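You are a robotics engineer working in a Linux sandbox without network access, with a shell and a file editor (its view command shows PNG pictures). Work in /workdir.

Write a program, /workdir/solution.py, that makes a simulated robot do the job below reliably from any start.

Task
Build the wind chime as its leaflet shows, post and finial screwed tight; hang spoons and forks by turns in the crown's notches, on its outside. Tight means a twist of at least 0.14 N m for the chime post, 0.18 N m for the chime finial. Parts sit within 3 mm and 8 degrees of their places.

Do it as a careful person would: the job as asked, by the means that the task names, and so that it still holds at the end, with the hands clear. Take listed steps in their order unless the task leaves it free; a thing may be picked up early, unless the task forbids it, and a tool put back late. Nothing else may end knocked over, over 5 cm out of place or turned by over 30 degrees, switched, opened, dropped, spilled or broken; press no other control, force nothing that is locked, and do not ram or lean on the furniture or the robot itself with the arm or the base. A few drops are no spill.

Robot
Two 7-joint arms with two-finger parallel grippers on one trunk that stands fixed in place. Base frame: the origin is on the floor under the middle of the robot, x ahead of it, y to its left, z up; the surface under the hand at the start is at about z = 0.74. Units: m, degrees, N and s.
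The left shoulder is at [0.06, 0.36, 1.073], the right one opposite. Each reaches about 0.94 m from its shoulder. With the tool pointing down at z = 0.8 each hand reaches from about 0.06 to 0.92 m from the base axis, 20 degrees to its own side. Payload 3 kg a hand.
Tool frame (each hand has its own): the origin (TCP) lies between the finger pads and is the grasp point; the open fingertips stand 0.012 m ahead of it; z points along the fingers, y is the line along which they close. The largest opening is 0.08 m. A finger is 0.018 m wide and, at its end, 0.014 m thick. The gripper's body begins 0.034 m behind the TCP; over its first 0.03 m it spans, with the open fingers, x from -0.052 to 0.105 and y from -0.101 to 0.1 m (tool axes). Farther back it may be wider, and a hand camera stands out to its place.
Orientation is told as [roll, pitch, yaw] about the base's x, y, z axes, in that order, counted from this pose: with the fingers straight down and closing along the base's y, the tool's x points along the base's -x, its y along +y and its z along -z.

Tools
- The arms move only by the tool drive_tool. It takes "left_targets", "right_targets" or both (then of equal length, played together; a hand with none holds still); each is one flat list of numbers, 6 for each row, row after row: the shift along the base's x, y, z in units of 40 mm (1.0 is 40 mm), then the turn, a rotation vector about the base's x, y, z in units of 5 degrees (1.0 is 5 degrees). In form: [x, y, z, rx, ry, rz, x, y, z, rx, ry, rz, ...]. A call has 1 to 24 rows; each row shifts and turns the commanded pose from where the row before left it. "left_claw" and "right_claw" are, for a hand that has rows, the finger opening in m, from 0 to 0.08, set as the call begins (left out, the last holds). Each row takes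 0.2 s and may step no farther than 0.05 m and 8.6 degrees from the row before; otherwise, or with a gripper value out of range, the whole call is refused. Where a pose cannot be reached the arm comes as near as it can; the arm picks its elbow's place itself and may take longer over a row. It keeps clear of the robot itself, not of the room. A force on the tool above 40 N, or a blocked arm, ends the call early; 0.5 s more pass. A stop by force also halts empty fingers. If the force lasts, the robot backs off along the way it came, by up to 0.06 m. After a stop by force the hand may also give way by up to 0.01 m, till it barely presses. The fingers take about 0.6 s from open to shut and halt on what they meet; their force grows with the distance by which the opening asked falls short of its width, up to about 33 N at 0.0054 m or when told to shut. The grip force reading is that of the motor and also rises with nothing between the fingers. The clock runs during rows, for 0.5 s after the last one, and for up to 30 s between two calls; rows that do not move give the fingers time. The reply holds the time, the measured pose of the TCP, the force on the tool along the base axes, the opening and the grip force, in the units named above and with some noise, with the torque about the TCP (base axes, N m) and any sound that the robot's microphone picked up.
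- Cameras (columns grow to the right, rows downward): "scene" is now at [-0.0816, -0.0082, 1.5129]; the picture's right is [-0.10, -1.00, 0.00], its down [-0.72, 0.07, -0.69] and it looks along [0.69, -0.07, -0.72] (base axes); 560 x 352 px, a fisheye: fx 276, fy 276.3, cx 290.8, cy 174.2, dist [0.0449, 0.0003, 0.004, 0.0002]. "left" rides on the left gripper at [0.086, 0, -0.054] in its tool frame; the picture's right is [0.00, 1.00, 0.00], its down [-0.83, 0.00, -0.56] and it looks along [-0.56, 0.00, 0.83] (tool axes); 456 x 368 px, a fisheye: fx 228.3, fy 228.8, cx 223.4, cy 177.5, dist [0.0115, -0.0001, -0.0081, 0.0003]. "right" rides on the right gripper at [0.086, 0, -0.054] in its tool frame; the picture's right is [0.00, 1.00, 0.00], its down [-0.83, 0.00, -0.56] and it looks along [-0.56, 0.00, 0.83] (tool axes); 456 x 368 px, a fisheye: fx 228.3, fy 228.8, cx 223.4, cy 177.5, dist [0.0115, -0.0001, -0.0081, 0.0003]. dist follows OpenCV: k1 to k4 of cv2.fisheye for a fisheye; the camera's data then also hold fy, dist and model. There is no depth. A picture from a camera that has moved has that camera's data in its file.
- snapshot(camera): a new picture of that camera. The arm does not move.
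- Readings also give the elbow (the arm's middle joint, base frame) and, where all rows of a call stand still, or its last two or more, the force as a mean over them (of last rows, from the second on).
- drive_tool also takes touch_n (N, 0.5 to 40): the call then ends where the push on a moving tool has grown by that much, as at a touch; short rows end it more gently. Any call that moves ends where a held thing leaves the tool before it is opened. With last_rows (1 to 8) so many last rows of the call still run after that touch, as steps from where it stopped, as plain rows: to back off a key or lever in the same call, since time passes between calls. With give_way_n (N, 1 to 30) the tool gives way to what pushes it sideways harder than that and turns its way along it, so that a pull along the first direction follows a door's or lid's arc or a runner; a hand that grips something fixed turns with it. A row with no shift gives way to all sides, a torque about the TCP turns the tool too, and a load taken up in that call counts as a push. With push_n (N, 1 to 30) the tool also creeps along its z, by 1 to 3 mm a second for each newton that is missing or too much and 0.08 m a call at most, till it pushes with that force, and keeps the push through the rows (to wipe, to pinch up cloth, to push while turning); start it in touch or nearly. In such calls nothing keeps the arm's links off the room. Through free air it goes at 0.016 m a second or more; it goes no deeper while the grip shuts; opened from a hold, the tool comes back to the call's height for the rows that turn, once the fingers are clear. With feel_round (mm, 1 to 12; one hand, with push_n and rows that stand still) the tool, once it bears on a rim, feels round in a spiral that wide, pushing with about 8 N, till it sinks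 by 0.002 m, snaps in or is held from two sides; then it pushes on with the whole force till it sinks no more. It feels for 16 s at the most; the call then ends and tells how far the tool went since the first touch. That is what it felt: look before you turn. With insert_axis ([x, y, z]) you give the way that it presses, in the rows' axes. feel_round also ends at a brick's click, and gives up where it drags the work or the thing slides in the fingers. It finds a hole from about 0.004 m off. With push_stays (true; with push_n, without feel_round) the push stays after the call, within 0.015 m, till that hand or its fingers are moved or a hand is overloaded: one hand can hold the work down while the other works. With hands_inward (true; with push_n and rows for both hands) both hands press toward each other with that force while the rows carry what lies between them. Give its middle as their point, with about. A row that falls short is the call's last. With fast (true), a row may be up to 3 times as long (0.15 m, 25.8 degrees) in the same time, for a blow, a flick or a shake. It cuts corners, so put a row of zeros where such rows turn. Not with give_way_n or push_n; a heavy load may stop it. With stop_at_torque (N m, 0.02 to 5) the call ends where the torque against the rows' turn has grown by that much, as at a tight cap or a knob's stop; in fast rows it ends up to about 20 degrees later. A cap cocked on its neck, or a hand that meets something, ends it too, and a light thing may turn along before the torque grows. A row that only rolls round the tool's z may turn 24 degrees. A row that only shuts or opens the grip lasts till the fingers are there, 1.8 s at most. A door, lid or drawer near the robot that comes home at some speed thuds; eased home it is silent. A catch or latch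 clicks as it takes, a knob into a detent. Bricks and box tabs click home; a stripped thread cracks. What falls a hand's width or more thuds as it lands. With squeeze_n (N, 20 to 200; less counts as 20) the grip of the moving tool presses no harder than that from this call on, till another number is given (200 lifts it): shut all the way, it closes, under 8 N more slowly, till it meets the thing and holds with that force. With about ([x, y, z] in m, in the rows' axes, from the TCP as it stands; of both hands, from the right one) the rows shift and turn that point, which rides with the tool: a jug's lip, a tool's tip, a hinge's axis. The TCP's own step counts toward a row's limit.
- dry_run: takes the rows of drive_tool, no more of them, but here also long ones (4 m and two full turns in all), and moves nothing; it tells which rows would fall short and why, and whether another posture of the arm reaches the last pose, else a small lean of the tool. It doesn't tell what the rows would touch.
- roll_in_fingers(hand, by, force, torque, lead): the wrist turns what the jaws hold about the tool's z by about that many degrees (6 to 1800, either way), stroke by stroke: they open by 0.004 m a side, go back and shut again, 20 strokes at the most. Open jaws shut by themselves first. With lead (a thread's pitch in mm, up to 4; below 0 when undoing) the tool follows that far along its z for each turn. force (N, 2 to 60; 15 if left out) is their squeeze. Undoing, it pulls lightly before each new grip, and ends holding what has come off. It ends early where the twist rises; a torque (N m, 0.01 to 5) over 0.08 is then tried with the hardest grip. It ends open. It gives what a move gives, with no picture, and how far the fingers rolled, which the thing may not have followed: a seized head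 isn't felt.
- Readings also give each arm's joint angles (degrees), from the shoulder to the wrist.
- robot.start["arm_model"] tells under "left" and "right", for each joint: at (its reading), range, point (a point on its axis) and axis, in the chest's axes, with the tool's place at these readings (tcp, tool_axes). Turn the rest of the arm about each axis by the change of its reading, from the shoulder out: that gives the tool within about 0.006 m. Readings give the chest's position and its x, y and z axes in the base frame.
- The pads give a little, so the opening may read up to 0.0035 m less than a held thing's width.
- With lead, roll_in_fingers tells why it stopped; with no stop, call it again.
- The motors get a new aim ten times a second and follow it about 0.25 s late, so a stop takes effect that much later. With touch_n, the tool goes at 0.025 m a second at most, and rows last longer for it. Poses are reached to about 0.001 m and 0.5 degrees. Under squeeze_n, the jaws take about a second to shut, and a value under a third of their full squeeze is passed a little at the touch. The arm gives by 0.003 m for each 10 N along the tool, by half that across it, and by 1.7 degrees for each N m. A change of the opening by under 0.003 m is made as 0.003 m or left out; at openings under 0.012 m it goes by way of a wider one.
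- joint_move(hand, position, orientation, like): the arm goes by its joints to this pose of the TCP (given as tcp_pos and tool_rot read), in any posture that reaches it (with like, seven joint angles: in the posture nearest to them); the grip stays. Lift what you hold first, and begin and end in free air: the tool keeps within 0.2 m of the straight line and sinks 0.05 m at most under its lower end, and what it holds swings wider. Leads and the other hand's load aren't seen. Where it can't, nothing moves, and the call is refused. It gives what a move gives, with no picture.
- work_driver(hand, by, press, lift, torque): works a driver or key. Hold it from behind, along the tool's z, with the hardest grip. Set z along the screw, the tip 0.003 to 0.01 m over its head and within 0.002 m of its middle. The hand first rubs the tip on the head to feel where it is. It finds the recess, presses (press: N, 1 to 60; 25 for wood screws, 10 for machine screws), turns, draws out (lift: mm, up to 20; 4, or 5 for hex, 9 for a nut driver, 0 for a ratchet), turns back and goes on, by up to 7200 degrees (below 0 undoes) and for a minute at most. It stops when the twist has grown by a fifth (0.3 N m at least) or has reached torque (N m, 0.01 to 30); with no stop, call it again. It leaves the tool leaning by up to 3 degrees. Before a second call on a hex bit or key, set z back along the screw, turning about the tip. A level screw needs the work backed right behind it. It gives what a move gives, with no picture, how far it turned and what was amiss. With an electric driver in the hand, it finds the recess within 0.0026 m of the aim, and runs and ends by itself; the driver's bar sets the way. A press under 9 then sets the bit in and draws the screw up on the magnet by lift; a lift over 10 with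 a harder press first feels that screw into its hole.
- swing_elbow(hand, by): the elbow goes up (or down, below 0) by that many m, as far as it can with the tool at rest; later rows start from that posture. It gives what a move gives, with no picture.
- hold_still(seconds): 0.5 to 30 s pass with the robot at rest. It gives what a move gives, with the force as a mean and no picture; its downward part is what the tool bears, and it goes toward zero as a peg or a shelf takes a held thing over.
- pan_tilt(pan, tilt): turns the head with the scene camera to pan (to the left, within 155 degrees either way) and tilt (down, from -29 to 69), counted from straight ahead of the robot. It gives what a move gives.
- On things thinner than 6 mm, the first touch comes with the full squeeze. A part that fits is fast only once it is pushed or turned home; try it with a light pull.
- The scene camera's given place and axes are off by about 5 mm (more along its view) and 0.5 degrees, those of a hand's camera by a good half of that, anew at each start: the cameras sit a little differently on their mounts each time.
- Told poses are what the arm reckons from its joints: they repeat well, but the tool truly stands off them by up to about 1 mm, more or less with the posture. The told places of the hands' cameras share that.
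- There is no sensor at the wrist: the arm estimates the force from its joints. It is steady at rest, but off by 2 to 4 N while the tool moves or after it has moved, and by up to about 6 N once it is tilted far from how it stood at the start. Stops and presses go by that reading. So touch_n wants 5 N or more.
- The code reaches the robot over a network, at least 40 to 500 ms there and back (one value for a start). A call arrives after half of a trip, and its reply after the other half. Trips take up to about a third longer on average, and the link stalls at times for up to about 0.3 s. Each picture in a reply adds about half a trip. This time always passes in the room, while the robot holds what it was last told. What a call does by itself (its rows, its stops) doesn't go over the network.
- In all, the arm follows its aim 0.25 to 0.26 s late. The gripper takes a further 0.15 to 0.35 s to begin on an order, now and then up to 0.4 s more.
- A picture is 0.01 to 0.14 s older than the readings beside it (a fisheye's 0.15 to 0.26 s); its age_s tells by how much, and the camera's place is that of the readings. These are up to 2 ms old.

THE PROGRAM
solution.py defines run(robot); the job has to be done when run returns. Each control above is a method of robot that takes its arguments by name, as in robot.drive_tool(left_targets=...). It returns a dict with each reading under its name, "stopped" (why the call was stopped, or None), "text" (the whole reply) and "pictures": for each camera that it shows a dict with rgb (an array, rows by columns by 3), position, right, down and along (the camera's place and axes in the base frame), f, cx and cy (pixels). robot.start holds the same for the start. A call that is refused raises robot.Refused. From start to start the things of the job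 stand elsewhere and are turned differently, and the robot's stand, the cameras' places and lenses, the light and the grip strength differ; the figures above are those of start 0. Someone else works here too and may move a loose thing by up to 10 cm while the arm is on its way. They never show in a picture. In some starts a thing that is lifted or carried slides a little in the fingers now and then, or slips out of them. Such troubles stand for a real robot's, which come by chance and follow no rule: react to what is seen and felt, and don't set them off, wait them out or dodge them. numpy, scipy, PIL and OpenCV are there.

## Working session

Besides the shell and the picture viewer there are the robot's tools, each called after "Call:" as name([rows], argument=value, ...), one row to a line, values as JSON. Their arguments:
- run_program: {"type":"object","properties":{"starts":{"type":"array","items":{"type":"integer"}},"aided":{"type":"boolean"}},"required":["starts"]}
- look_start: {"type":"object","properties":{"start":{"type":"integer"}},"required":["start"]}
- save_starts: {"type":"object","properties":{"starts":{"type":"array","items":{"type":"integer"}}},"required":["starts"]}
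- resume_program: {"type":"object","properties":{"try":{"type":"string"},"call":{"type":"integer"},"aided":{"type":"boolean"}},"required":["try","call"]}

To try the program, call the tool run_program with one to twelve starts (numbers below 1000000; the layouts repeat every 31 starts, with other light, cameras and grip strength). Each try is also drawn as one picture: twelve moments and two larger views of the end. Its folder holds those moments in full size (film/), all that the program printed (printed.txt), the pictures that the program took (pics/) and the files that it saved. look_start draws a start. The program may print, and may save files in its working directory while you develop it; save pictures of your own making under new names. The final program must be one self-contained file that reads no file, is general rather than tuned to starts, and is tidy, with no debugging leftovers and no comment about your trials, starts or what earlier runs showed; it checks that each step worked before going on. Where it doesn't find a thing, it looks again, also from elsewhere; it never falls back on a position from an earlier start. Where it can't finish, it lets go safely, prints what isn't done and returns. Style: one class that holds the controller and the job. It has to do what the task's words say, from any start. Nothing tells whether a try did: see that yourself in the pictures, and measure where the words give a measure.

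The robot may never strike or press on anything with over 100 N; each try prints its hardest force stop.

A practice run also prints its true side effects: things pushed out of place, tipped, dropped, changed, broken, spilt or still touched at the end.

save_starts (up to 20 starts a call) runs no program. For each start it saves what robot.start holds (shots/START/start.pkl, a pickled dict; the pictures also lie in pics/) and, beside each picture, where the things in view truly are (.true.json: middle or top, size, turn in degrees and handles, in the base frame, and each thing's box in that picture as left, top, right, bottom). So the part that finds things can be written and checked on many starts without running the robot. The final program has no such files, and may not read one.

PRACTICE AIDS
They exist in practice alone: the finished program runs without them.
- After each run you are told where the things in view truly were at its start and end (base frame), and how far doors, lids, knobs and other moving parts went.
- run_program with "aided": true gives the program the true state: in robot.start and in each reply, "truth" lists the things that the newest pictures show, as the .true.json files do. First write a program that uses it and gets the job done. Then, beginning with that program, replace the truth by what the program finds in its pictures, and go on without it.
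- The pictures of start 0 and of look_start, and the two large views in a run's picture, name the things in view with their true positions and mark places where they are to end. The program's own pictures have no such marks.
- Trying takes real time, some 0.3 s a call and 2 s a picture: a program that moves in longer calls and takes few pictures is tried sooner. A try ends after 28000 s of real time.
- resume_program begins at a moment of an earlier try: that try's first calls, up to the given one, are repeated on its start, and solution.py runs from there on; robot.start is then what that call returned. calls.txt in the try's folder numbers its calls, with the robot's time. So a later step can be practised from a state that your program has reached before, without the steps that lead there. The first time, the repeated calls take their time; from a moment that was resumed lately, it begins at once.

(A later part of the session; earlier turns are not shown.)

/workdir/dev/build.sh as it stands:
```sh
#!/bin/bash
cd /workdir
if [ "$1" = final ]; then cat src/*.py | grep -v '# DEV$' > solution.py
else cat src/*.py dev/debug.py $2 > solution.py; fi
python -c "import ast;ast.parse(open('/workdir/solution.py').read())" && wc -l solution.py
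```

```bash
cd /workdir; cat src/f_job.py | head -c 29000
```

```text
    # ------------------------------------------------------------ taking hold and letting go

    def in_hand(self, hand):
        return carried(self.held[hand], *self.pose(hand))

    def note_held(self, hand, thing):
        """Keeps how a thing lies in the hand; the fingers have centred it."""
        tcp, tool = self.pose(hand)
        held = dict(without(thing, "fallen", "laid"), place=(thing["place"] - tcp) @ tool, axes=tool.T @ thing["axes"])
        held["axes"] = turn(np.cross(held["axes"][:, 2], (0, 1, 0)), -np.degrees(held["axes"][1, 2])) @ held["axes"]
        held["place"] = (grasp_point(thing) - tcp) @ tool * (1, 0, 1) - grasp_point(held) + held["place"]
        self.held[hand] = held

    def holds(self, hand, thing):
        return self.width(hand) > EMPTY and abs(self.width(hand) + 0.001 - grip_of(thing)[1]) < 0.0035

    def check_grip(self, hand):
        """Notices when a held thing has left the fingers or has turned in them."""
        held = self.held.get(hand)
        if held is None or self.holds(hand, held):
            return
        self.reading = self.robot.hold_still(seconds=1.0)
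        if self.width(hand) > EMPTY and apart(self.pose(hand)[0], self.things.get("foot", self.in_hand(hand))["place"]) > 0.03:
            held["grip"] = grip_of(held)[0], self.width(hand) + 0.001
            raise RuntimeError(f"the {held['name']} has turned in the fingers")
        self.lost.append((hand, self.let_go(hand)))
        raise RuntimeError(f"the {held['name']} slipped out of the fingers")

    def let_go(self, hand):
        """Counts the held thing among the others again; gives its name."""
        thing = self.in_hand(hand)
        if thing.pop("views", None):
            self.doubtful.add("finial")
        del self.held[hand]
        self.things[thing["name"]] = without(thing, "grip")
        return thing["name"]

    def release(self, hand):
        name = self.let_go(hand)
        self.fingers(hand, self.width(hand) + 0.014)
        return name

    def close_in(self, hand, name, plan):
        """Brings the open fingers round a thing, watching it; tells whether they got there."""
        self.study(name)
        if self.askew(hand) > 35:
            self.park(hand)
        thing, views = self.things[name], []
        grip = plan(thing)
        if grip is None:
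            return False
        self.hover(hand, grasp_point(thing) + grip[1] + 0.075 * UP, grip[0], 0.08)
        if "fallen" in thing:
            self.raise_elbow(hand)
        for rise in (0.03, 0, None):
            views.append(self.look(hand))
            thing = self.follow(views, thing)
            print("  close", name, thing["place"].round(4), thing["axes"][:, 2].round(3), round(thing["support"], 2))  # DEV
            if thing["support"] < (0.27 if "fallen" in thing else 0.35):
                break
            self.note(name, self.grounded(thing))
            place = grasp_point(self.things[name]) + grip[1]
            if rise is None:
                return self.settle(hand, place, pace=0.002)
            options = dict(pace=0.005, touch_n=10 if rise else 7) if rise == 0 or "fallen" in thing else {}
            if not self.move(hand, place + rise * UP, grip[0], width=opening_for(thing), **options):
                break
        self.shift(hand, 0.04 * UP)
        return False

    def shut(self, hand, name):
        """Shuts the fingers; round a lying spoon or fork they first go down till they touch."""
        if name in SLOTS and self.pose(hand)[0][2] < TABLE + 0.03:
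            self.shift(hand, -0.006 * UP, pace=0.0006, touch_n=5)
        self.fingers(hand, 0)

    def grasp(self, hand, name, plan):
        """Shuts the fingers on a thing; `plan` gives the grip for the thing as it was last seen."""
        for _ in range(3):
            if self.close_in(hand, name, plan):
                self.shut(hand, name)
                thing = self.things[name]
                if "fallen" in thing and 0.005 < self.width(hand) < 0.01:  # the handle narrows
                    thing = dict(thing, grip=(grip_of(thing)[0], self.width(hand) + 0.001))
                if self.holds(hand, thing):
                    del self.things[name]
                    self.note_held(hand, dict(thing, name=name))
                    return
                self.fingers(hand, opening_for(thing))
                self.shift(hand, 0.04 * UP)
            self.search(hand, name)
        raise RuntimeError(f"the {name} could not be grasped")

    def check_held(self, hand, least=0.0):
        """Sees how the held thing has slid or pivoted in the fingers; a change under `least` does not count."""
        before, (tcp, tool) = self.in_hand(hand), self.pose(hand)
        thing = held_pose([self.look(hand)], before)
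        print("  held", ((thing["place"] - before["place"]) * 1000).round(1), rotation_vector(thing["axes"] @ before["axes"].T).round(1), round(thing["support"], 2))  # DEV
        if thing["support"] > 0.35 and np.linalg.norm(thing["place"] - before["place"]) >= least:
            self.held[hand] = dict(thing, place=(thing["place"] - tcp) @ tool, axes=tool.T @ thing["axes"])

    def free_ground(self, plates=("board", "rack")):
        """A grid on the table, and how far from each place the cloth reaches that the plates leave bare."""
        grid = ground_grid((0.42, self.wall + 0.02), (0.96, 0.6), GRID) + TABLE * UP
        cloth, seen = colour_plan(self.views["left"] + self.views["right"], "cloth", grid)
        free = ndimage.binary_fill_holes(ndimage.median_filter(cloth > 0.3 * seen, 3))
        for place, radius in self.vacated:
            free |= np.linalg.norm(grid - place, axis=-1) < radius
        for name in plates:
            free &= inside(self.things[name], grid) < 0
        return grid, ndimage.distance_transform_edt(np.pad(free, 1))[1:-1, 1:-1] * GRID

    def put_down(self, hand, chime):
        """Sets what a hand holds on a free patch away from the chime, fit to be taken up again."""
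        held = self.held[hand]
        name, lean = held["name"], laying_lean(held, self.attitude(hand)[1])
        (grid, cloth), others = self.free_ground(), spatial.cKDTree(self.obstacles(["board"])[:, :2])
        ground = np.maximum(cloth, inside(self.things["board"], grid))
        spots = grid[::3, ::3].reshape(-1, 3)
        free = np.min([ground[::3, ::3].ravel(), others.query(spots[:, :2])[0], np.linalg.norm(spots - chime, axis=1) / 2 - 0.06,
                       0.8 - np.linalg.norm((spots - self.shoulder[hand])[:, :2], axis=1)], axis=0)
        lowest = (surface(held) @ stance(0, lean).T)[:, 2].min()
        loose = [other for other in ("post", *STACK) if other not in self.built]

        def lies_well(laid):
            points = surface(laid)[:, :2]
            if others.query(points)[0].min() < 0.005:
                return False
            if name in SLOTS:
                return (level_at(grid, ground, points).min() > 0.005
                        and self.piece_grip(name, dict(without(laid, "grip"), fallen=True)))
            return "grip" in laid or stands(laid) or self.part_grip(laid, loose)

        merit = np.minimum(free, 0.07) - 0.05 * np.linalg.norm(spots - self.pose(hand)[0], axis=1)
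        for spot in spots[np.argsort(-merit)[:400:5]]:
            place = at_height(spot, self.floor(spot) - lowest + 0.002)
            options = [way for way in self.all_round(hand, place, [lean])[4::2]
                       if not self.bends_back(hand, place, stance(*way)) and lies_well(carried(held, place, stance(*way)))]
            grip = self.best_grip(hand, [place], hand_boxes(opening_for(held)), options)
            if grip:
                self.hover(hand, place + 0.14 * UP, grip[0])
                self.raise_elbow(hand)
                self.hover(hand, place + 0.03 * UP, grip[0])
                self.move(hand, place + 0.004 * UP, grip[0], pace=0.004, touch_n=8)
                self.shift(hand, -0.008 * UP, pace=0.001, touch_n=5)
                if name in SLOTS:
                    self.shift(hand, 0.002 * UP)
                self.things[self.release(hand)]["laid"] = True
                if "grip" in held or name in SLOTS:
                    self.lost.append((hand, name))
                self.shift(hand, 0.04 * UP)
                return
        raise RuntimeError(f"there is no room to set down the {name}")

    def draw_out(self, hand):
        """Lifts a held thing a little and draws it out from under whatever is over it."""
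        self.shift(hand, 0.012 * UP, pace=0.004)
        (tcp, tool), boxes, points = self.pose(hand), self.boxes(hand, self.width(hand)), self.obstacles()

        def merit(way):
            room = min(self.headroom(hand, boxes, tcp + way, tool, points),
                       *(self.room(hand, boxes, tcp + share * way, tool, points) for share in (0.3, 0.5, 0.75)))
            return min(room, 0.008) * self.reaches(hand, tcp + way + 0.1 * UP, tool) - 0.02 * np.linalg.norm(way)

        self.shift(hand, max((far * heading(a) for far in (0, 0.03, 0.06, 0.1) for a in range(0, 360, 20)), key=merit))

    def rail_grip(self, way):
        """A grip of the right hand in which it can slide the rack by its rail."""
        rack = self.things["rack"]
        start = rack["place"] + rack["axes"] @ RAIL
        options = [(bearing(rack["axes"][:, 0]) + aside, lean) for aside in (-90, 90) for lean in (0, 8, -8)]
        return self.best_grip("right", [start, start + way], hand_boxes(0.02), options, ["rack", *self.racked])

    def sight_rack(self):
        """Fits the rack anew from above its rail; tells whether it is about where it was."""
        rack = relocate([self.look("right")], self.things["rack"], 4, 0.1, 0, 3, spins=(0, -5, 5))
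        print("  rack", ((rack["place"] - self.things["rack"]["place"]) * 1000).round(1), round(bearing(rack["axes"][:, 0]), 1), round(rack["support"], 2))  # DEV
        if rack["support"] > 0.35:
            self.note("rack", rack)
        return rack["support"] > 0.35

    def slide_rack(self, place):
        """Slides the rack to a place, with all that hangs on it."""
        hand, rack = "right", self.things["rack"]
        grip = self.rail_grip(place - rack["place"])
        if grip is None:
            raise RuntimeError("the rack's rail is out of reach")
        for other in SIDE:
            self.park(other)
        self.lost.append((hand, "rack"))
        self.hover(hand, rack["place"] + rack["axes"] @ RAIL + 0.07 * UP, grip[0], 0.08)
        if not self.sight_rack():
            raise RuntimeError("the rack is not where it was")
        rack = self.things["rack"]
        rail = rack["place"] + rack["axes"] @ RAIL
        self.move(hand, rail + 0.04 * UP, width=0.02)
        if not self.settle(hand, rail, pace=0.004, touch_n=7):
            raise RuntimeError("something is in the way of the rack's rail")
        self.fingers(hand, 0)
        self.shift(hand, at_height(place - rack["place"], 0), pace=0.004, touch_n=15)
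        self.note("rack", dict(rack, place=rack["place"] + at_height(self.pose(hand)[0] - rail, 0)))
        self.fingers(hand, 0.02)
        self.shift(hand, 0.07 * UP)
        self.fingers(hand, 0.08)
        if self.sight_rack():
            self.lost.pop()
        self.find_lost()

    def clear_rack(self, name):
        """Slides the rack away from a thing that has fallen near it, if there is room; tells whether it did."""
        rack, points, (grid, cloth) = self.things["rack"], surface(self.things[name]), self.free_ground(["board"])
        ways = [far * heading(a) for far in (0.11, 0.08, 0.05) for a in range(-150, -29, 10)]
        ways = [way for way in ways if level_at(grid, cloth, surface(rack) + way).min() > 0.005]
        for way in sorted(ways, key=lambda way: inside(rack, points - way).mean()):
            if -0.15 < inside(rack, points).mean() > inside(rack, points - way).mean() + 0.02 and self.rail_grip(way):
                self.rack_home = rack["place"]
                self.misses[name] = 0
                self.lost.append(("right" if name in SLOTS else "left", name))
                self.slide_rack(rack["place"] + way)
                return True
        return False

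    def return_rack(self):
        """Slides the rack back if it has been slid aside."""
        for _ in range(3):
            if self.rack_home is None or apart(self.things["rack"]["place"], self.rack_home) < 0.012:
                self.rack_home = None
                return
            self.slide_rack(self.rack_home)
        raise RuntimeError("the rack does not go back")

    def pinch_ways(self, name):
        """The ways in which either hand can get its fingers round a fallen thing: hand, grip, opening, pose."""
        thing, hands = self.things[name], sorted(SIDE, reverse=name in SLOTS)
        for hand, (grip, opening, yaws) in itertools.product(hands, pinches(thing)):
            place = grasp_point(dict(thing, grip=grip))
            place[2] = max(place[2], self.floor(place) + 0.0055)
            options = list(itertools.product(yaws, range(-42, 25, 6)))
            way = self.best_grip(hand, [place], hand_boxes(opening), options, [name], True)
            if way:
                yield hand, grip, opening, place + way[1], way[0]

    def fetch(self, name, chime):
        """Pinches a fallen thing that is hemmed in and lays it on a free patch; after a miss it tries another way."""
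        ways = list(itertools.islice(self.pinch_ways(name), self.misses[name] + 1))
        if len(ways) <= self.misses[name] and self.rack_home is None and self.clear_rack(name):
            return
        if not ways:
            self.lost.append(("right" if name in SLOTS else "left", name))
            raise RuntimeError(f"the {name} is out of reach")
        hand, grip, opening, place, attitude = ways[-1]
        print("  pinch", hand, grip, opening, place, attitude)  # DEV
        out = -stance(*attitude)[:, 2]
        self.misses[name] += 1
        for other in SIDE:
            self.park(other)
        self.lost.append((hand, name))
        self.hover(hand, place + 0.14 * out, attitude, opening)
        self.move(hand, place + 0.14 * out)
        self.raise_elbow(hand)
        self.move(hand, place + 0.03 * out, pace=0.02)
        self.settle(hand, place, pace=0.004, touch_n=7)
        self.shut(hand, name)
        if self.width(hand) < EMPTY:
            raise RuntimeError(f"the {hand} hand misses the {name}")
        self.lost.pop()
        self.note_held(hand, dict(self.things.pop(name), name=name, grip=(grip[0], self.width(hand) + 0.001)))
        self.draw_out(hand)
        self.put_down(hand, chime)
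        self.misses[name] = 0
        self.park(hand)
        self.find_lost()

    def part_grip(self, thing, ignore, leans=(0,)):
        """A grip of the left hand in which a standing, tipped or lying part can be held upright."""
        options = self.all_round("left", thing["place"], leans)
        if thing["kind"] == "crown":
            options = [(yaw + wrap(bearing(thing["axes"][:, 0]) + 22.5 - yaw, 45), lean) for yaw, lean in options]
        if not stands(thing):
            toward, tilt = bearing(thing["axes"][:, 2]), np.degrees(np.arccos(thing["axes"][2, 2]))
            options = [(toward + 180 * k, max(lean - tilt * (-1) ** k, -46))
                       for k in range(-2, 3) for lean in (leans if tilt < 45 else [44]) if -56 < lean - tilt * (-1) ** k < 40]
        return self.best_grip("left", [grasp_point(thing)], hand_boxes(opening_for(thing)), options, ignore)

    def aside_grip(self, thing, ignore):
        """A grip of the left hand in which a part can be set down again, standing or lying level."""
        options = self.all_round("left", thing["place"], (0, 10, 20))
        if not stands(thing):
            droop = -np.degrees(np.arcsin(thing["axes"][2, 2]))
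            options = [(bearing(thing["axes"][:, 2]) + 180 * k, lean) for k in range(-2, 3)
                       for lean in range(-36, 25, 6) if -40 < lean + droop * (-1) ** k < 18]
        return self.best_grip("left", [grasp_point(thing)], hand_boxes(opening_for(thing)), options, ignore)

    def make_room(self, name, plan, chime):
        """Lays aside another part if that is in the way of a grip; tells whether the grip can be had."""
        self.study(name)
        thing = self.things[name]
        if plan(thing, [name]):
            return True
        for other in reversed(STACK):
            if other not in self.built and plan(thing, [name, other]):
                self.lay_aside(other, chime)
                return True
        return False

    def lay_aside(self, name, chime):
        self.study(name)
        if not self.aside_grip(self.things[name], [name]):
            return self.fetch(name, chime)
        self.grasp("left", name, lambda thing: self.aside_grip(thing, [name]))
        self.shift("left", 0.03 * UP)
        self.put_down("left", chime)

    # ------------------------------------------------------------ the foot

    def spot_margins(self):
        """Places on the table, and by what margin the foot could be pulled to each and built on there."""
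        (grid, free), rack = self.free_ground(), self.things["rack"]
        free = free - 0.07
        way = level_at(grid, free, np.linspace(self.things["foot"]["place"], grid, 12)[2:]).min(0)
        left, right = (np.linalg.norm((grid - self.shoulder[hand])[..., :2], axis=-1) for hand in SIDE)
        beside_rack = np.linalg.norm(grid - rack["place"] - rack["axes"] @ (-0.04, 0.195, 0), axis=-1)
        margins = [2 * free, 6 * way, 0.775 - left, 0.69 - right, (beside_rack - 0.08) / 2, (-inside(rack, grid) - 0.09) / 2]
        return grid.reshape(-1, 3), np.min(margins, axis=0).ravel()

    def slide_foot(self, spot):
        """Pulls the foot by its stud toward a spot, if it can be with a finger behind the stud."""
        def plan(foot):
            start = grasp_point(foot)
            way = (at_height(spot, start[2]) - start) * (1 if across else min(1, 0.05 / apart(spot, start)))
            options = self.all_round(hand, start, (0, 10, 20, 26))
            options = [o for o in options if not across or abs(wrap(o[0] - bearing(way) - 90, 180)) < 16]
            return self.best_grip(hand, np.linspace(start, start + way, 4), hand_boxes(opening_for(foot)), options, ["foot"])

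        for across, hand in itertools.product((True, False), ("right", "left")):
            if plan(self.things["foot"]):
                if not self.study_foot(hand):
                    return
                self.grasp(hand, "foot", plan)
                way = at_height(spot - self.in_hand(hand)["place"], 0)
                self.shift(hand, 0.002 * UP)
                self.shift(hand, way * (1 if across else min(1, 0.05 / np.linalg.norm(way))), pace=0.008)
                self.release(hand)
                self.shift(hand, 0.07 * UP, pace=0.03)
                self.things["foot"] = new_thing("foot", at_height(self.things["foot"]["place"], TABLE))
                if not self.chime_in_place(self.look(hand)):
                    self.search(hand, "foot")
                self.park(hand)
                return
        raise RuntimeError("the foot's stud is out of reach")

    def chime_in_place(self, view):
        """Tells whether the foot is within a centimetre of where it was, and follows it if it has shifted."""
        before = self.things["foot"]
        foot = dict(before, behind=[self.things[name] for name in self.built if name in STACK])
        foot = relocate([view], foot, 3, 0.1, count=37)
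        print("  chime", ((foot["place"] - before["place"]) * 1000).round(1), round(foot["support"], 2))  # DEV
        if foot["support"] > 0.35 and apart(foot["place"], before["place"]) > 0.0025:
            self.note("foot", dict(before, place=at_height(foot["place"], before["place"][2])))
        return foot["support"] > 0.35

    def study_foot(self, hand):
        """Calibrates a hand's camera closely on the foot, unless that is done; looks for a foot that has gone."""
        if hand in self.studied:
            return True
        foot, views = self.things["foot"]["place"], []
        for wound, lean, back in ((-70, 0, 0), (0, 0, 0), (70, 0, 0), (0, 30, 0.05)):
            yaw = self.outward(hand, foot) + wound
            self.hover(hand, foot + 0.085 * UP - back * heading(yaw), (yaw, lean), 0.08)
            views.append(self.look(hand))
        if self.calibrate(hand, views, ["foot"]):
            self.studied.append(hand)
        else:
            self.search(hand, "foot")
            self.park(hand)
        return hand in self.studied

    def clear_way(self, spot):
        """Lays aside what is in the foot's way to a spot, and the finial if it would lie under the chime."""
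        way = np.linspace(self.things["foot"]["place"], spot, 12)[:, :2]
        for name in STACK:
            points = surface(self.things[name])[:, None, :2]
            crowded = name == "finial" and apart(self.things[name]["place"], spot) < 0.18
            if crowded or np.linalg.norm(points - way, axis=-1).min() < 0.074:
                if self.make_room(name, self.aside_grip, spot):
                    self.lay_aside(name, spot)
                self.park("left")

    def place_foot(self):
        """Brings the foot to where both hands can work all round it."""
        for _ in range(10):
            foot = self.things["foot"]["place"]
            spots, merit = self.spot_margins()
            spot = spots[merit.argmax()]
            print("spot", spot, merit.max().round(3), apart(spot, self.shoulder["right"]))  # DEV
            if merit[np.linalg.norm(spots - foot, axis=1).argmin()] < min(merit.max() - 0.012, 0.01):
                self.clear_way(spot)
                self.slide_foot(spot)
                continue
            for hand in ("right", "left"):
                self.study_foot(hand)
                self.park(hand)
            if len(self.studied) == 2 and apart(foot, self.things["foot"]["place"]) < 0.01:
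                return self.clear_way(self.things["foot"]["place"])
        raise RuntimeError("the foot does not stay where it can be built on")

    # ------------------------------------------------------------ threading

    def take_part(self, name, height):
        """Lifts a part with the left hand so that it can be held upright at a height over the foot."""
        foot = self.things["foot"]["place"]
        over = foot + (height + 0.025 + GRIPS[name.split()[0]][0] * MM) * UP
        yaw = self.outward("left", over)
        leans = [lean for lean in (0, 8, 16, 24, 28) if self.reaches("left", over, stance(yaw, lean))]

        def plan(thing, ignore=(name,)):
            return self.part_grip(thing, ignore, leans)

        if "left" not in self.held:
            for _ in range(3):
                if self.make_room(name, plan, foot):
                    break
                self.make_room(name, self.aside_grip, foot)
                self.lay_aside(name, foot)
            self.grasp("left", name, plan)
            part, (tcp, tool) = self.in_hand("left"), self.pose("left")
            if name in ("post", "tube") and stands(part):
                self.things.setdefault("peg of the " + name, new_thing("peg", part["place"]))
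            elif name == "post":
                heel = part["place"] - 0.012 * UP
                self.move("left", heel, self.upright(self.attitude("left")[0]), (heel - tcp) @ tool)
            self.shift("left", 0.03 * UP)
        yaw -= 45 * (self.upright(yaw)[1] > 35)
        self.carry_near("left", self.upright(yaw))
        self.check_held("left")
        return yaw

    def carry_near(self, hand, attitude):
        """Carries the held thing toward the chime as low as it can, so that it would not fall far."""
        tcp, foot = self.pose(hand)[0], self.things["foot"]["place"]
        self.hover(hand, tcp + max(apart(tcp, foot) - 0.19, 0) * heading(bearing(foot - tcp)), attitude)

    def upright(self, yaw):
        """The attitude at which the part in the left hand stands upright."""
        return yaw, righting_lean(self.held["left"])

    def sight_tip(self, yaw, height, length):
        """Looks at the stud or the post's tip from two sides, past the next part in the hand."""
        attitude, held = self.upright(yaw), self.held["left"]
        tool = stance(*attitude)

        def hidden(tcp):
            shaft = np.linspace(point_of(foot, height), point_of(foot, height - length / 2), 8)
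            return hidden_by(carried(held, tcp, tool), shaft, tcp + tool @ self.mount["left"][0]).sum()

        for _ in range(3):
            foot, views = self.things["foot"], []
            shape = dict(profile=lathe((3.7, (height - length) / MM), (3.7, height / MM))) if length else foot["shape"]
            for side in (1, -1):
                offsets = MM * np.multiply([(0, 55, 25), (-40, 55, 25), (30, 55, 25), (-20, 105, 0)], (1, side, 1))
                places = point_of(foot, height) - tool @ held["place"] + offsets @ turn(UP, yaw).T
                self.hover("left", min(places, key=hidden), attitude)
                views.append(dict(self.look("left"), behind=[self.in_hand("left")] * bool(length)))
            tip = refit(views, relocate(views, dict(foot, shape=shape), 2.5, 0.7, count=37), 1, 0.7, reaches=(1.5, 1.5))
            print("  tip", tip["place"].round(4), round(tip["support"], 2))  # DEV
            if tip["support"] > 0.35:
                self.note("foot", dict(foot, place=at_height(tip["place"], foot["place"][2])))
                self.check_held("left", 0.0015)
                return point_of(self.things["foot"], height)
            self.search("left", "foot")
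        raise RuntimeError("the chime is not to be seen")

    def peck(self, tip, attitude, level, offsets):
        """Lowers the held part's bore past an edge at a level under the tip, trying places round about."""
        held, axes = self.held["left"], turn(UP, attitude[0])
        for way in offsets:
            aim = tip + axes @ way + (0.0045 - level) * UP
            self.settle("left", aim, None if level or way.any() else attitude, held["place"], pace=0.006)
            self.shift("left", -0.011 * UP, pace=0.001, touch_n=5)
            reached = self.in_hand("left")["place"]
            print("  peck", level, (way[:2] * 1000).round(1), ((reached - tip) @ axes * 1000).round(1), self.reading["left_wrist_force"], bool(self.reading["stopped"]))  # DEV
            depth = tip[2] - level - reached[2]
            if depth > 0.0043:
                return at_height(reached, tip[2])
            if depth < -0.0025 and not level:  # the part hangs lower in the fingers than it seemed
                held["place"] = held["place"] + (depth + 0.0015) * UP @ self.pose("left")[1]
            self.shift("left", (aim[2] - self.in_hand("left")["place"][2]) * UP)
        self.shift("left", 0.03 * UP)
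        raise RuntimeError(f"the {held['name']} does not go on")

    def thread(self, name, height, length):
        """Puts a part's bore over the stud or the post's tip; gives the tip and the hand's attitude."""
        yaw = self.take_part(name, height)
        tip = self.sight_tip(yaw, height, length)
        attitude = self.upright(yaw)
        self.move("left", tip + 0.02 * UP, attitude, self.held["left"]["place"])
        return self.peck(tip, attitude, 0, 0.0009 * np.array(LATTICE)), attitude

    def set_on_thread(self, name, height, length):
        """Stands the post or the finial on the first turn of its thread."""
        tip = self.thread(name, height, length)[0]
        self.shift("left", (tip[2] - 0.015 - self.in_hand("left")["place"][2]) * UP, pace=0.001, touch_n=5)
        print("  sunk", (tip - self.in_hand("left")["place"]) * 1000)  # DEV
        if tip[2] - self.in_hand("left")["place"][2] > 0.0125:
            self.shift("left", 0.03 * UP)
            raise RuntimeError(f"the {name} misses its thread")
        self.release("left")
        self.shift("left", -0.05 * self.pose("left")[1][:, 2])
        self.build_in(name)

    def build_in(self, name):
        """Counts a part as sitting on its seat."""
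        yaw = bearing(self.things[name]["axes"][:, 0])
        self.things[name] = new_thing(name.split()[0], point_of(self.things["foot"], SEATS[name] * MM), yaw)
        if name not in self.built:
            self.built.append(name)

    def find_on_post(self, hand, name):
        """Looks for a part at its seat and where it may catch above; tells whether it is on the chime."""
        foot, kind = self.things["foot"], name.split()[0]
        yaw = self.outward(hand, foot["place"])
        self.hover(hand, point_of(foot, POST_TOP + 0.03) - 0.05 * heading(yaw), (yaw, 0), 0.08)
        view = self.look(hand)
        if not self.chime_in_place(view):
            self.search(hand, "foot")
            raise RuntimeError("the chime has been moved")
        foot, seat = self.things["foot"], SEATS[name] * MM
        fits = [refit([view], guess, 1, 3, 0.5 * (kind == "post"
```

```bash
cd /workdir; cat src/f_job.py | tail -c +28900 | head -c 29900
```

```text
elf.things["foot"], SEATS[name] * MM
        fits = [refit([view], guess, 1, 3, 0.5 * (kind == "post"), looseness(guess)[1], (5, 4, 3, 2, 2))
                for height in (seat, POST_TOP - LEDGE, POST_TOP)[:1 if kind == "post" else 3]
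                for guess in upright_guesses(kind, point_of(foot, height))]
        merits = [part["support"] + 0.5 * min(tint(view, part), 0.4) for part in fits]
        part, there = fits[np.argmax(merits)], max(merits) > 0.57
        print("  seat", name, ((part["place"] - point_of(foot, seat)) * 1000).round(1), round(part["support"], 2), np.round(merits, 2)[:6])  # DEV
        if name in self.built:
            self.built.remove(name)
        if there:
            self.things[name] = part
            if part["place"][2] < point_of(foot, seat + 0.012)[2]:
                self.build_in(name)
        return there

    def stack_part(self, name):
        """Slides a part down the post to its seat."""
        if name in self.built:
            return
        seat = STACK[name] * MM
        tip, attitude = self.thread(name, POST_TOP, min(POST_TOP - seat, 0.06))
        self.peck(tip, attitude, LEDGE, [0.0007 * way + 0.0004 * k * heading(30) for k in (0, 1, -1) for way in LATTICE[:19]])
        drop = self.in_hand("left")["place"][2] - (tip[2] - POST_TOP + seat) - 0.002
        way = min(drop, self.pose("left")[0][2] - tip[2] + 0.028)
        self.shift("left", -way * UP, pace=0.004, touch_n=10)
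        if drop - way > 0.06:
            self.lower_aslant(name, seat + TABLE + 0.025, attitude[0] - 75)
        else:
            self.lost.append(("left", self.release("left")))
            self.shift("left", (tip[2] + 0.03 - self.pose("left")[0][2]) * UP)
        self.find_lost()
        if name not in self.built:
            raise RuntimeError(f"the {name} is not on its seat")

    def lower_aslant(self, name, lowest, yaw):
        """Tips the hand aside of the post, round the part in its fingers, and takes that down."""
        hand, attitude = "left", (yaw, 58)
        part = self.in_hand(hand)
        tcp, tool = self.pose(hand)
        pivot = point_of(part, min(part["shape"]["profile"][:, 1].max() - 0.0025, (tcp - part["place"])[2]))
        self.lost.append((hand, self.let_go(hand)))
        self.move(hand, pivot, attitude, (pivot - tcp) @ tool, spin=3, squeeze_n=20)
        (tcp, tool), boxes = self.pose(hand), hand_boxes(0.04)
        points, way = self.obstacles(["post", name]), 0
        while way < part["place"][2] - lowest and self.room(hand, boxes, tcp - way * UP, tool, points) > 0.008:
            way += 0.005
        self.shift(hand, -way * UP, pace=0.005, touch_n=12)
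        self.fingers(hand, 0.04)
        self.shift(hand, 0.03 * UP - 0.07 * heading(yaw), pace=0.02, squeeze_n=200)

    # ------------------------------------------------------------ screwing

    def straddle(self, height):
        """Brings the open fingers down round what stands on the chime's axis at a height."""
        foot = self.things["foot"]
        attitude = self.outward("left", foot["place"]), 0
        if self.askew("left") > 35:
            self.park("left")
        self.travel("left", point_of(foot, height + 0.045), attitude, 0.045)
        if not self.settle("left", point_of(foot, height), attitude, pace=0.005, touch_n=7):
            raise RuntimeError("something is in the way over the chime")

    def roll(self, name, degrees, **options):
        """Screws down what is between the fingers; gives the reason if that stopped early."""
        self.reading = self.robot.roll_in_fingers(hand="left", by=degrees, force=15, lead=1.25, **options)
        if "nothing" in (self.reading["stopped"] or ""):
            self.lost.append(("left", name))
            raise RuntimeError(f"the {name} is not between the fingers")
        return self.reading["stopped"] or ""

    def fit_post(self):
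        """Stands the post on the stud, screws it down by its shaft and tightens it."""
        if "post" not in self.built:
            self.set_on_thread("post", STUD_TOP, 0)
        self.straddle(POST_TOP - 0.012)
        self.roll("post", 1150)
        self.shift("left", 0.05 * UP)
        self.tighten_post()

    def tighten_post(self):
        """Turns the post by its thick socket, from the side."""
        hand, lean, point = "left", -72, np.array([0, 0, 0.004])
        if self.askew(hand) > 35:
            self.park(hand)
        socket = point_of(self.things["foot"], 0.053)
        boxes, points = hand_boxes(0.04), self.obstacles(["foot", "post"])

        def room(first):
            return min(self.room(hand, boxes, socket + out * (heading(yaw) + 0.3 * UP), stance(yaw, lean), points)
                       for yaw in (first, first - 20, first - 40) for out in (0, 0.03, 0.07))

        first = max(self.outward(hand, socket) - np.arange(105, 170, 8), key=lambda yaw: min(room(yaw), 0.015))
        last = first - 40
        self.hover(hand, socket + 0.11 * heading(first) + 0.3 * UP, (first, 0), 0.04)
        self.move(hand, socket + 0.09 * heading(first) + 0.15 * UP, (first, lean))
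        self.move(hand, socket + 0.06 * heading(first) + 0.02 * UP, (first, lean))
        if not self.chime_in_place(self.look(hand)):
            self.lost.append((hand, "post"))
            raise RuntimeError("the chime is not where it was")
        twists = []
        while len(twists) < 2 or (len(twists) < 4 and max(twists) < 0.16):
            if not self.settle(hand, socket, (first, lean), point, pace=0.005, touch_n=9):
                raise RuntimeError("something is in the way of the post's socket")
            self.fingers(hand, 0)
            if abs(self.width(hand) - 0.0245) > 0.003:
                raise RuntimeError("the fingers miss the post's socket")
            self.move(hand, socket, (last, lean), point, spin=2)
            loaded = self.twist(hand)
            self.fingers(hand, 0.04)
            twists.append(loaded - self.twist(hand))
            print("twist", twists[-1])  # DEV
        self.move(hand, socket + 0.07 * heading(last) + 0.03 * UP, (last, lean))
        view = self.look(hand)
        self.move(hand, socket + 0.1 * heading(last) + 0.2 * UP, (last, lean))
        self.move(hand, socket + 0.11 * heading(first) + 0.3 * UP, (first, 0))
        if not self.chime_in_place(view):
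            self.lost.append((hand, "post"))
            raise RuntimeError("the chime is not where it was")
        if self.post_gap(view) > 0.0015:
            raise RuntimeError("the post does not go down its thread")

    def post_gap(self, view):
        """Sees how far the post stands above its seat."""
        seat = point_of(relocate([view], self.things["foot"], 2, 0.1), SEATS["post"] * MM)
        fits = [refit([view], new_thing("post", seat + gap * MM * UP), 0.7, 1, reaches=(2, 1.5, 1.5)) for gap in (0, 2, 4)]
        print("  post", [(round((t["place"][2] - seat[2]) * 1000, 1), round(t["support"], 2)) for t in fits])  # DEV
        return max(fits, key=lambda post: post["support"])["place"][2] - seat[2]

    def fit_finial(self):
        """Sets the finial on the post and screws it tight."""
        seat = SEATS["finial"] * MM
        if "finial" not in self.built:
            self.set_on_thread("finial", POST_TOP, 0.012)
        self.straddle(seat + 0.018)
        for _ in range(3):
            if self.roll("finial", 1080):
                break
        self.shift("left", 0.05 * UP)
        if self.finial_gap() > 0.0035:
            raise RuntimeError("the finial does not go down its thread")
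        self.straddle(seat + 0.012)
        if not any("rose" in self.roll("finial", 180, torque=0.2) for _ in range(3)):
            raise RuntimeError("the finial does not get tight")
        self.shift("left", 0.05 * UP)
        self.park("left")

    def finial_gap(self):
        """Sees how far the finial stands above its seat."""
        seat = point_of(self.things["foot"], STACK["finial"] * MM)
        window = colour_window(self.look("left"), "brass", seat + 0.016 * UP)
        fits = [(overlap([window], new_thing("finial", seat + gap * UP)), gap) for gap in np.arange(-3, 13) * MM]
        print("  gap", max(fits))  # DEV
        return max(fits)[1]

    # ------------------------------------------------------------ hanging the cutlery

    def count_notches(self):
        """Sees how the crown is turned, and gives the spoons every other notch and the forks those between."""
        if not self.find_on_post("right", "crown") or "crown" not in self.built:
            raise RuntimeError("the crown is not to be seen")
        first = self.outward("right", self.things["foot"]["place"]) - 112.5
        first += wrap(bearing(self.things["crown"]["axes"][:, 0]) - first, 45)
        self.notches = {name: first + 45 * k for name, k in zip(SLOTS, (1, 3, 5, 7, 0, 2, 4, 6))}

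    def hung_at(self, name):
        """A spoon or fork as it hangs in its notch."""
        crown, yaw = self.things["crown"], self.notches[name]
        drift = wrap(bearing(crown["axes"][:, 0]) - yaw, 45)
        self.notches = {other: notch + drift for other, notch in self.notches.items()}
        return new_thing(name.split()[0], crown["place"] - 0.0745 * heading(yaw + drift) + 0.035 * UP, yaw + drift)

    def piece_grip(self, name, piece):
        """A grip of the right hand on a spoon's or fork's handle: lengthwise, or across it if it has fallen."""
        yaw, lean = attitude_along(piece)
        options = [(yaw + wound, lean + more) for wound in (0, 360) for more in (0, 4, 8, 12, 18, 24)]
        shifts = [np.zeros(3)]
        if "fallen" in piece:
            options = [(yaw + 180 * k, lean) for k in range(-1, 4) for lean in range(-40, 25, 8)]
            shifts = [MM * piece["axes"] @ (x, 0, z) for z in (-6, -13, -20) for x in (0, 4, -4)]
        for shift in shifts:
            grip = self.best_grip("right", [grasp_point(piece) + shift], hand_boxes(opening_for(piece)), options, [name])
            if grip:
                return grip[0], grip[1] + shift
        return None

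    def pick_up(self, name):
        """Picks up a fallen spoon or fork by its handle; if it lies badly for that, lays it elsewhere."""
        if self.misses[name] % 2 or not self.piece_grip(name, self.things[name]):
            return self.fetch(name, self.things["foot"]["place"])
        self.misses[name] += 1
        self.grasp("right", name, lambda piece: self.piece_grip(name, piece))
        self.draw_out("right")
        self.misses[name] = 0

    def unhook(self, name):
        """Takes a spoon or fork off the crown, or off its rail and along that out of the rack."""
        hand, rack = "right", self.things["rack"]
        self.grasp(hand, name, lambda piece: self.piece_grip(name, piece))
        self.racked.discard(name)
        self.shift(hand, 0.016 * UP, pace=0.004)
        self.shift(hand, -0.022 * heading(self.attitude(hand)[0]), pace=0.005)
        self.shift(hand, 0.04 * UP, pace=0.02)
        (tcp, tool), along = self.pose(hand), rack["axes"][:, 1]
        end = tcp + (0.16 - (tcp - rack["place"]) @ along) * along
        if inside(rack, tcp) > 0 and self.reaches(hand, end, tool):
            if self.room(hand, self.boxes(hand, 0.015), end, tool, self.obstacles()) > 0.008:
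                self.move(hand, end)

    def hand_over(self, giver, taker, attitude):
        """Passes a spoon or fork to the other hand; the left takes it by its end, the right by its handle."""
        piece, tool, views = without(self.in_hand(giver), "grip"), stance(*attitude), [self.look(giver)]
        if taker == "left":
            piece["grip"] = ENDS[piece["kind"]]
        aside = SIDE[taker] * 0.08 * heading(ACROSS)
        self.travel(taker, grasp_point(piece) - 0.08 * tool[:, 2] + aside, attitude, opening_for(piece))
        for offset in ((0, 0.08, -0.05), (0, 0, -0.04)):
            self.move(taker, grasp_point(piece) + tool @ offset, attitude)
            views.append(self.look(taker))
        seen = relocate(views[1:], held_pose(views, piece), 1.5, 1.5, 2, 2, 7)
        print("  passed", ((grasp_point(seen) - grasp_point(piece)) * 1000).round(1), rotation_vector(seen["axes"] @ piece["axes"].T).round(1), round(seen["support"], 2))  # DEV
        piece = seen if seen["support"] > 0.35 else piece
        if self.settle(taker, grasp_point(piece), pace=0.004, touch_n=8):
            self.fingers(taker, 0)
        if self.holds(taker, piece):
            del self.held[giver]
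            self.note_held(taker, piece)
        empty = giver if taker in self.held else taker
        self.fingers(empty, 0.045)
        self.shift(empty, -0.08 * self.pose(empty)[1][:, 2], pace=0.02)
        self.shift(empty, SIDE[empty] * 0.08 * heading(ACROSS), pace=0.03)
        if empty == taker:
            raise RuntimeError(f"the {taker} hand misses the {piece['name']}")

    def regrip(self):
        """Has the left hand hold a spoon or fork by its end while the right takes it more nearly lengthwise."""
        if "right" in self.held:
            slant = righting_lean(self.held["right"])
            spread = max(75 - abs(slant), 70 if slant > 0 else 34)
            self.travel("right", MEETING, (ACROSS - 180, -spread / 2) if slant > 0 else (ACROSS, spread / 2))
            self.hand_over("right", "left", (ACROSS - 180, spread / 2))
        held = self.held["left"]
        self.move("left", MEETING, (ACROSS - 180, min(righting_lean(held) % 360 / 2, 60)), held["place"])
        yaw, lean = attitude_along(self.in_hand("left"))
        self.hand_over("left", "right", (wrap(yaw), np.clip(lean, -60, 60)))
        self.park("left")

    def held_lengthwise(self):
        """Tells whether the right hand holds a spoon or fork so that it can hang it on the crown."""
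        held = self.held.get("right")
        return held is not None and "grip" not in held and held["axes"][1, 1] > 0 and -5 < righting_lean(held) < 30

    def facing(self, piece):
        """The yaw at which the right hand faces a hanging spoon or fork."""
        yaw, now = bearing(piece["axes"][:, 0]), self.attitude("right")[0]
        middle = now if abs(wrap(yaw - now)) < 20 else self.outward("right", piece["place"]) + 45
        return middle + wrap(yaw - middle)

    def face_hook(self, goal, out, rise, aside=0.0):
        """The pose of the right hand that holds its spoon or fork out from and above a goal."""
        held = self.held["right"]
        attitude = self.facing(goal), np.clip(righting_lean(held), 0, 26)
        return goal["place"] - stance(*attitude) @ held["place"] + goal["axes"] @ (-out, aside, rise), attitude

    def carry_round(self, goal):
        """Carries the held spoon or fork round the crown toward a goal, so that it would not fall far."""
        crown = self.things["crown"]["place"]
        middle = self.outward("right", crown) + 45
        first, last = middle + wrap(bearing(crown - self.pose("right")[0]) - middle), middle + wrap(self.facing(goal) - middle)
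        for yaw in np.linspace(first, last, int(abs(last - first) / 40) + 2):
            swing = turn(UP, yaw - last)
            passed = dict(goal, place=crown + swing @ (goal["place"] - crown), axes=swing @ goal["axes"])
            self.hover("right", *self.face_hook(passed, 0.035, 0.025))

    def sight_notch(self, name):
        """Looks twice at the crown on the way to a notch; gives the spoon or fork as it is to hang there."""
        hand, views = "right", []
        inward = np.sign(wrap(self.notches[name] - self.outward(hand, self.things["foot"]["place"])))
        for go, offsets in ((self.hover, (0.028, 0.025, 0.03 * inward)), (self.move, (0.021, 0.021))):
            go(hand, *self.face_hook(self.hung_at(name), *offsets))
            views.append(self.look(hand))
            crown = dict(self.things["crown"], behind=[self.things["bead 2"], self.things["dome"]])
            for step, count in ((2.5, 7), (4, 37)):
                crown = relocate(views, crown, step, 1, 0.3, 4, count, spins=(0, -9, 9, -18, 18))
                if crown["support"] > 0.45:
                    break
            print("  crown", crown["place"], round(bearing(crown["axes"][:, 0]), 1), round(crown["support"], 2))  # DEV
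            if crown["support"] < 0.34:
                self.lost.append((hand, "crown"))
                raise RuntimeError("the crown is not where it was")
            self.things["crown"] = dict(crown, place=at_height(crown["place"], self.things["crown"]["place"][2]))
        return self.hung_at(name)

    def hook_on(self, goal):
        """Lowers the held spoon or fork till its hook is down over an edge, and lets go."""
        hand = "right"
        self.check_held(hand)
        attitude, hook = self.face_hook(goal, 0, 0)[1], point_of(self.held[hand], -0.03)
        for way in LATTICE[:7]:
            self.settle(hand, point_of(goal, -0.03) + 0.019 * UP + 0.002 * goal["axes"] @ way, attitude, hook, pace=0.005)
            self.shift(hand, -0.02 * UP, pace=0.002, touch_n=5)
            print("  hook", (self.in_hand(hand)["place"] - goal["place"]) @ goal["axes"] * 1000)  # DEV
            short = self.in_hand(hand)["place"][2] - goal["place"][2]
            if short < 0.003:
                self.release(hand)
                self.shift(hand, 0.03 * UP - 0.01 * heading(attitude[0]))
                return
            self.shift(hand, (0.019 - short) * UP)
        raise RuntimeError(f"the {self.held[hand]['name']} does not hook on")

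    def seen_hanging(self, name, goal):
        """Tells whether the right hand sees a spoon or fork hang about as in a goal, and notes its place."""
        view = self.look("right")
        piece = max((relocate([view], dict(goal, place=goal["place"] + rise * UP), 2.5, 1.5, 3, 3, 7) for rise in (0, 0.005)),
                    key=lambda thing: thing["support"])
        ray, facing = piece["place"] - view["eye"], goal["axes"][:, 0]
        piece["place"] = piece["place"] + ray * ((goal["place"] - piece["place"]) @ facing) / (ray @ facing)
        print("  hung", (piece["place"] - goal["place"]) @ goal["axes"] * 1000, piece["axes"][:, 2], round(piece["support"], 2))  # DEV
        there = likeness([view], piece) > 0.7
        if there:
            self.things[name] = piece
        return there

    def hang(self, name):
        """Hooks a spoon or fork into its notch."""
        if name in self.racked:
            self.return_rack()
        for _ in range(8):
            if self.held_lengthwise():
                break
            if self.held:
                self.regrip()
            else:
                (self.pick_up if "fallen" in self.things[name] else self.unhook)(name)
        else:
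            raise RuntimeError(f"the {name} stays askew in the fingers")
        self.carry_round(self.hung_at(name))
        goal = self.sight_notch(name)
        self.hook_on(goal)
        if not self.seen_hanging(name, goal):
            self.lost.append(("right", name))
            raise RuntimeError(f"the {name} does not hang on the crown")
        _, aside, above = (point_of(self.things[name], -0.03) - point_of(goal, -0.03)) @ goal["axes"]
        if abs(aside) > 0.0027 or above > 0.0035:
            raise RuntimeError(f"the {name} is not down in its notch")
        self.built.append(name)

    def find_hanging(self, name):
        """Tells whether a spoon or fork that has left the fingers hangs on the crown or on its rail."""
        for goal in (self.hung_at(name), in_rack(self.things["rack"], name)):
            yaw = self.facing(goal)
            self.hover("right", goal["place"] + 0.035 * UP - 0.015 * heading(yaw), (yaw, 0), 0.05)
            if self.seen_hanging(name, goal):
                return True
        return False

    # ------------------------------------------------------------ the whole job

    def find_lost(self):
        """Looks for what has left the fingers or was not in its place."""
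        while self.lost:
            hand, name = self.lost[-1]
            if name in SLOTS:
                found = "laid" not in self.things[name] and self.find_hanging(name)
            else:
                near = name in self.built or apart(self.things[name]["place"], self.things["foot"]["place"]) < 0.02
                found = name in SEATS and near and self.find_on_post(hand, name)
            if not found:
                self.search(hand, name)
            self.lost.pop()

    def back_off(self, hand):
        """Takes a hand a little away from whatever it is near."""
        if hand in self.held and self.held[hand]["kind"] == "foot":
            self.lost.append((hand, self.release(hand)))
        if hand in self.held:
            self.shift(hand, 0.03 * UP, pace=0.005, touch_n=10)
            return
        for _ in range(3):
            (tcp, tool), width = self.pose(hand), np.clip(self.width(hand), 0.04, 0.08)
            if self.headroom(hand, hand_boxes(width), tcp, tool, self.obstacles()) > 0.015:
                return
            self.fingers(hand, width)
            self.shift(hand, -0.05 * tool[:, 2], pace=0.005, touch_n=10, squeeze_n=200)

    def recover(self):
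        """After a mishap: takes the hands clear, sets down a part that is still held, and looks for what is lost."""
        for hand in SIDE:
            with contextlib.suppress(RuntimeError):
                self.back_off(hand)
        for hand in sorted(SIDE, key=lambda other: other in self.held):
            held = self.held.get(hand)
            if held and ("grip" in held or not (held["name"] in ("post", "tube") or self.held_lengthwise())):
                with contextlib.suppress(RuntimeError):
                    self.put_down(hand, self.things["foot"]["place"])
            self.park(hand)
        self.find_lost()

    def leave_off(self):
        """Puts down or hangs back what the hands still hold, and takes them clear."""
        self.lost.clear()
        self.recover()
        if self.held_lengthwise():
            goal = in_rack(self.things["rack"], self.held["right"]["name"])
            self.hover("right", *self.face_hook(goal, 0.018, 0.021))
            self.hook_on(goal)
        for hand in SIDE:
            if hand in self.held:
                self.put_down(hand, self.things["foot"]["place"])
        self.return_rack()
        for hand in SIDE:
            self.park(hand)

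    def attempt(self, step, *arguments):
        """Tries a step up to seven times; tells whether it worked."""
        for again in range(7):
            try:
                if again:
                    self.recover()
                step(*arguments)
                return True
            except (RuntimeError, ValueError, LookupError, self.robot.Refused) as trouble:
                print("Trouble:", trouble)
                if not isinstance(trouble, RuntimeError): print(__import__("traceback").format_exc())  # DEV
        return False

    def run(self):
        steps = [("find the parts", self.survey), ("place the foot", self.place_foot),
                 ("screw on the post", self.fit_post),
                 *((f"put on the {name}", self.stack_part, name) for name in list(STACK)[:-1]),
                 ("screw on the finial", self.fit_finial),
                 ("find the notches", self.count_notches), *((f"hang {name}", self.hang, name) for name in SLOTS),
                 ("put back the rack", self.return_rack), ("take the hand clear", self.park, "right")]
        while steps and self.attempt(*steps[0][1:]):
            steps.pop(0)
        if steps:
            self.attempt(self.leave_off)
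            print("Not done:", ", ".join(step[0] for step in steps))


def run(robot):
    WindChime(robot).run()
```

```bash
cd /workdir; dev/build.sh final; cat dev/mall.sh; ls runs | tail -5; awk 'length>130' solution.py | wc -l; wc -c solution.py
```

```text
2245 solution.py
#!/bin/bash
cd /workdir/dev; python mock.py -kTrouble 0 | cut -c1-400 | tee ../tmp/m0.txt | grep -q FAIL && { cat ../tmp/m0.txt; exit; }
(python mock.py -kTrouble $(seq 1 15) > ../tmp/m1.txt 2>&1 &  python mock.py -kTrouble $(seq 16 30) > ../tmp/m2.txt 2>&1; wait)
cat ../tmp/m[012].txt | grep -v '^$' > ../tmp/m.txt; grep -c . ../tmp/m.txt; head -1 ../tmp/m.txt | cut -c1-100; grep -v '^[0-9]* t[0-9]* n[0-9]* cpu[0-9]* *$' ../tmp/m.txt | cut -c1-240 | head -8
045_start99
046_start98
047_start98
048_start98
049_start98
2
118162 solution.py
```

```bash
cd /workdir; cp -r src src_050; dev/build.sh dev; time dev/mall.sh; dev/build.sh final
```

```text
2337 solution.py
31
0 t1348 n485 cpu8  
2245 solution.py
real	2m32.730s
user	4m47.654s
sys	0m0.672s
```

Call:
run_program(starts=[103,104])

```text
start 103: the program ran to its end; ended at 1883 s after 981 calls; force stops 0; side effects: none; picture: runs/050_start103/film.png
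truly, at the start (base frame, m): chime foot middle [0.761, -0.163, 0.757], turned -170.0 degrees; clapper disc middle [0.66, 0.146, 0.756], turned -139.0 degrees; copper tube middle [0.825, 0.165, 0.783], turned -90.0 degrees; chime bead middle [0.768, 0.165, 0.758], turned -90.0 degrees; copper crown middle [0.85, 0.04, 0.757], turned -90.0 degrees; chime bead middle [0.738, 0.245, 0.75], turned -52.0 degrees; chime dome middle [0.72, 0.015, 0.761], turned -90.0 degrees; chime spoon middle [0.748, -0.343, 0.831], turned -117.0 degrees; chime fork middle [0.806, -0.405, 0.831], turned -117.0 degrees; chime spoon middle [0.723, -0.391, 0.831], turned -117.0 degrees; chime fork middle [0.781, -0.453, 0.831], turned -117.0 degrees; chime spoon middle [0.698, -0.439, 0.831], turned -117.0 degrees; chime fork middle [0.756, -0.501, 0.831], turned -117.0 degrees; chime spoon middle [0.673, -0.487, 0.831], turned -117.0 degrees; chime fork middle [0.731, -0.549, 0.831], turned -117.0 degrees; chime post middle [0.895, 0.165, 0.864], turned -90.0 degrees
truly, at the end (base frame, m): chime foot middle [0.647, -0.125, 0.757], turned 170.0 degrees; clapper disc middle [0.647, -0.125, 0.82], turned 133.0 degrees; copper tube middle [0.647, -0.124, 0.863], turned 178.0 degrees; chime bead middle [0.648, -0.125, 0.908], turned -77.0 degrees; copper crown middle [0.647, -0.125, 0.927], turned -109.0 degrees; chime bead middle [0.648, -0.125, 0.946], turned -24.0 degrees; chime dome middle [0.648, -0.125, 0.969], turned -55.0 degrees; chime spoon middle [0.617, -0.062, 0.884], turned -154.0 degrees; chime fork middle [0.671, -0.059, 0.884], turned 160.0 degrees; chime spoon middle [0.585, -0.154, 0.884], turned -65.0 degrees; chime fork middle [0.582, -0.101, 0.884], turned -109.0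 degrees; chime spoon middle [0.677, -0.187, 0.884], turned 26.0 degrees; chime fork middle [0.623, -0.191, 0.884], turned -21.0 degrees; chime spoon middle [0.71, -0.095, 0.884], turned 116.0 degrees; chime fork middle [0.713, -0.147, 0.884], turned 72.0 degrees; chime post middle [0.647, -0.125, 0.878], turned -139.0 degrees
Trouble: the left arm fell short
Trouble: the left arm fell short

start 104: the program ran to its end; ended at 3216 s after 1639 calls; force stops 0; side effects: none; picture: runs/050_start104/film.png
truly, at the start (base frame, m): chime foot middle [0.725, -0.126, 0.757], turned 35.0 degrees; clapper disc middle [0.697, 0.261, 0.755], turned 91.0 degrees; copper tube middle [0.775, 0.215, 0.783], turned -90.0 degrees; chime bead middle [0.664, 0.131, 0.758], turned 113.0 degrees; copper crown middle [0.8, 0.09, 0.757], turned -90.0 degrees; chime bead middle [0.658, 0.175, 0.758], turned -154.0 degrees; chime dome middle [0.67, 0.065, 0.761], turned -90.0 degrees; chime spoon middle [0.628, -0.285, 0.831], turned -86.0 degrees; chime fork middle [0.71, -0.308, 0.831], turned -86.0 degrees; chime spoon middle [0.632, -0.339, 0.831], turned -86.0 degrees; chime fork middle [0.714, -0.362, 0.831], turned -86.0 degrees; chime spoon middle [0.635, -0.393, 0.831], turned -86.0 degrees; chime fork middle [0.717, -0.416, 0.831], turned -86.0 degrees; chime spoon middle [0.639, -0.447, 0.831], turned -86.0 degrees; chime fork middle [0.721, -0.47, 0.831], turned -86.0 degrees; chime post middle [0.845, 0.215, 0.864], turned -90.0 degrees
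truly, at the end (base frame, m): chime foot middle [0.657, -0.072, 0.757], turned 15.0 degrees; clapper disc middle [0.658, -0.072, 0.82], turned 2.0 degrees; copper tube middle [0.658, -0.072, 0.863], turned -180.0 degrees; chime bead middle [0.657, -0.072, 0.946], turned 126.0 degrees; copper crown middle [0.658, -0.071, 0.927], turned -104.0 degrees; chime bead middle [0.658, -0.072, 0.908], turned -122.0 degrees; chime dome middle [0.657, -0.072, 0.969], turned -61.0 degrees; chime spoon middle [0.623, -0.012, 0.884], turned -149.0 degrees; chime fork middle [0.675, -0.004, 0.884], turned 166.0 degrees; chime spoon middle [0.597, -0.106, 0.884], turned -59.0 degrees; chime fork middle [0.591, -0.055, 0.884], turned -105.0 degrees; chime spoon middle [0.692, -0.131, 0.884], turned 35.0 degrees; chime fork middle [0.64, -0.139, 0.884], turned -15.0 degrees; chime spoon middle [0.718, -0.035, 0.884], turned 120.0 degrees; chime fork middle [0.726, -0.088, 0.884], turned 75.0 degrees; chime post middle [0.657, -0.072, 0.878], turned -125.0 degrees
Trouble: the post does not go on
Trouble: the spoon 1 slipped out of the fingers
Trouble: the fork 2 slipped out of the fingers
Trouble: the right hand misses the fork 2
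```

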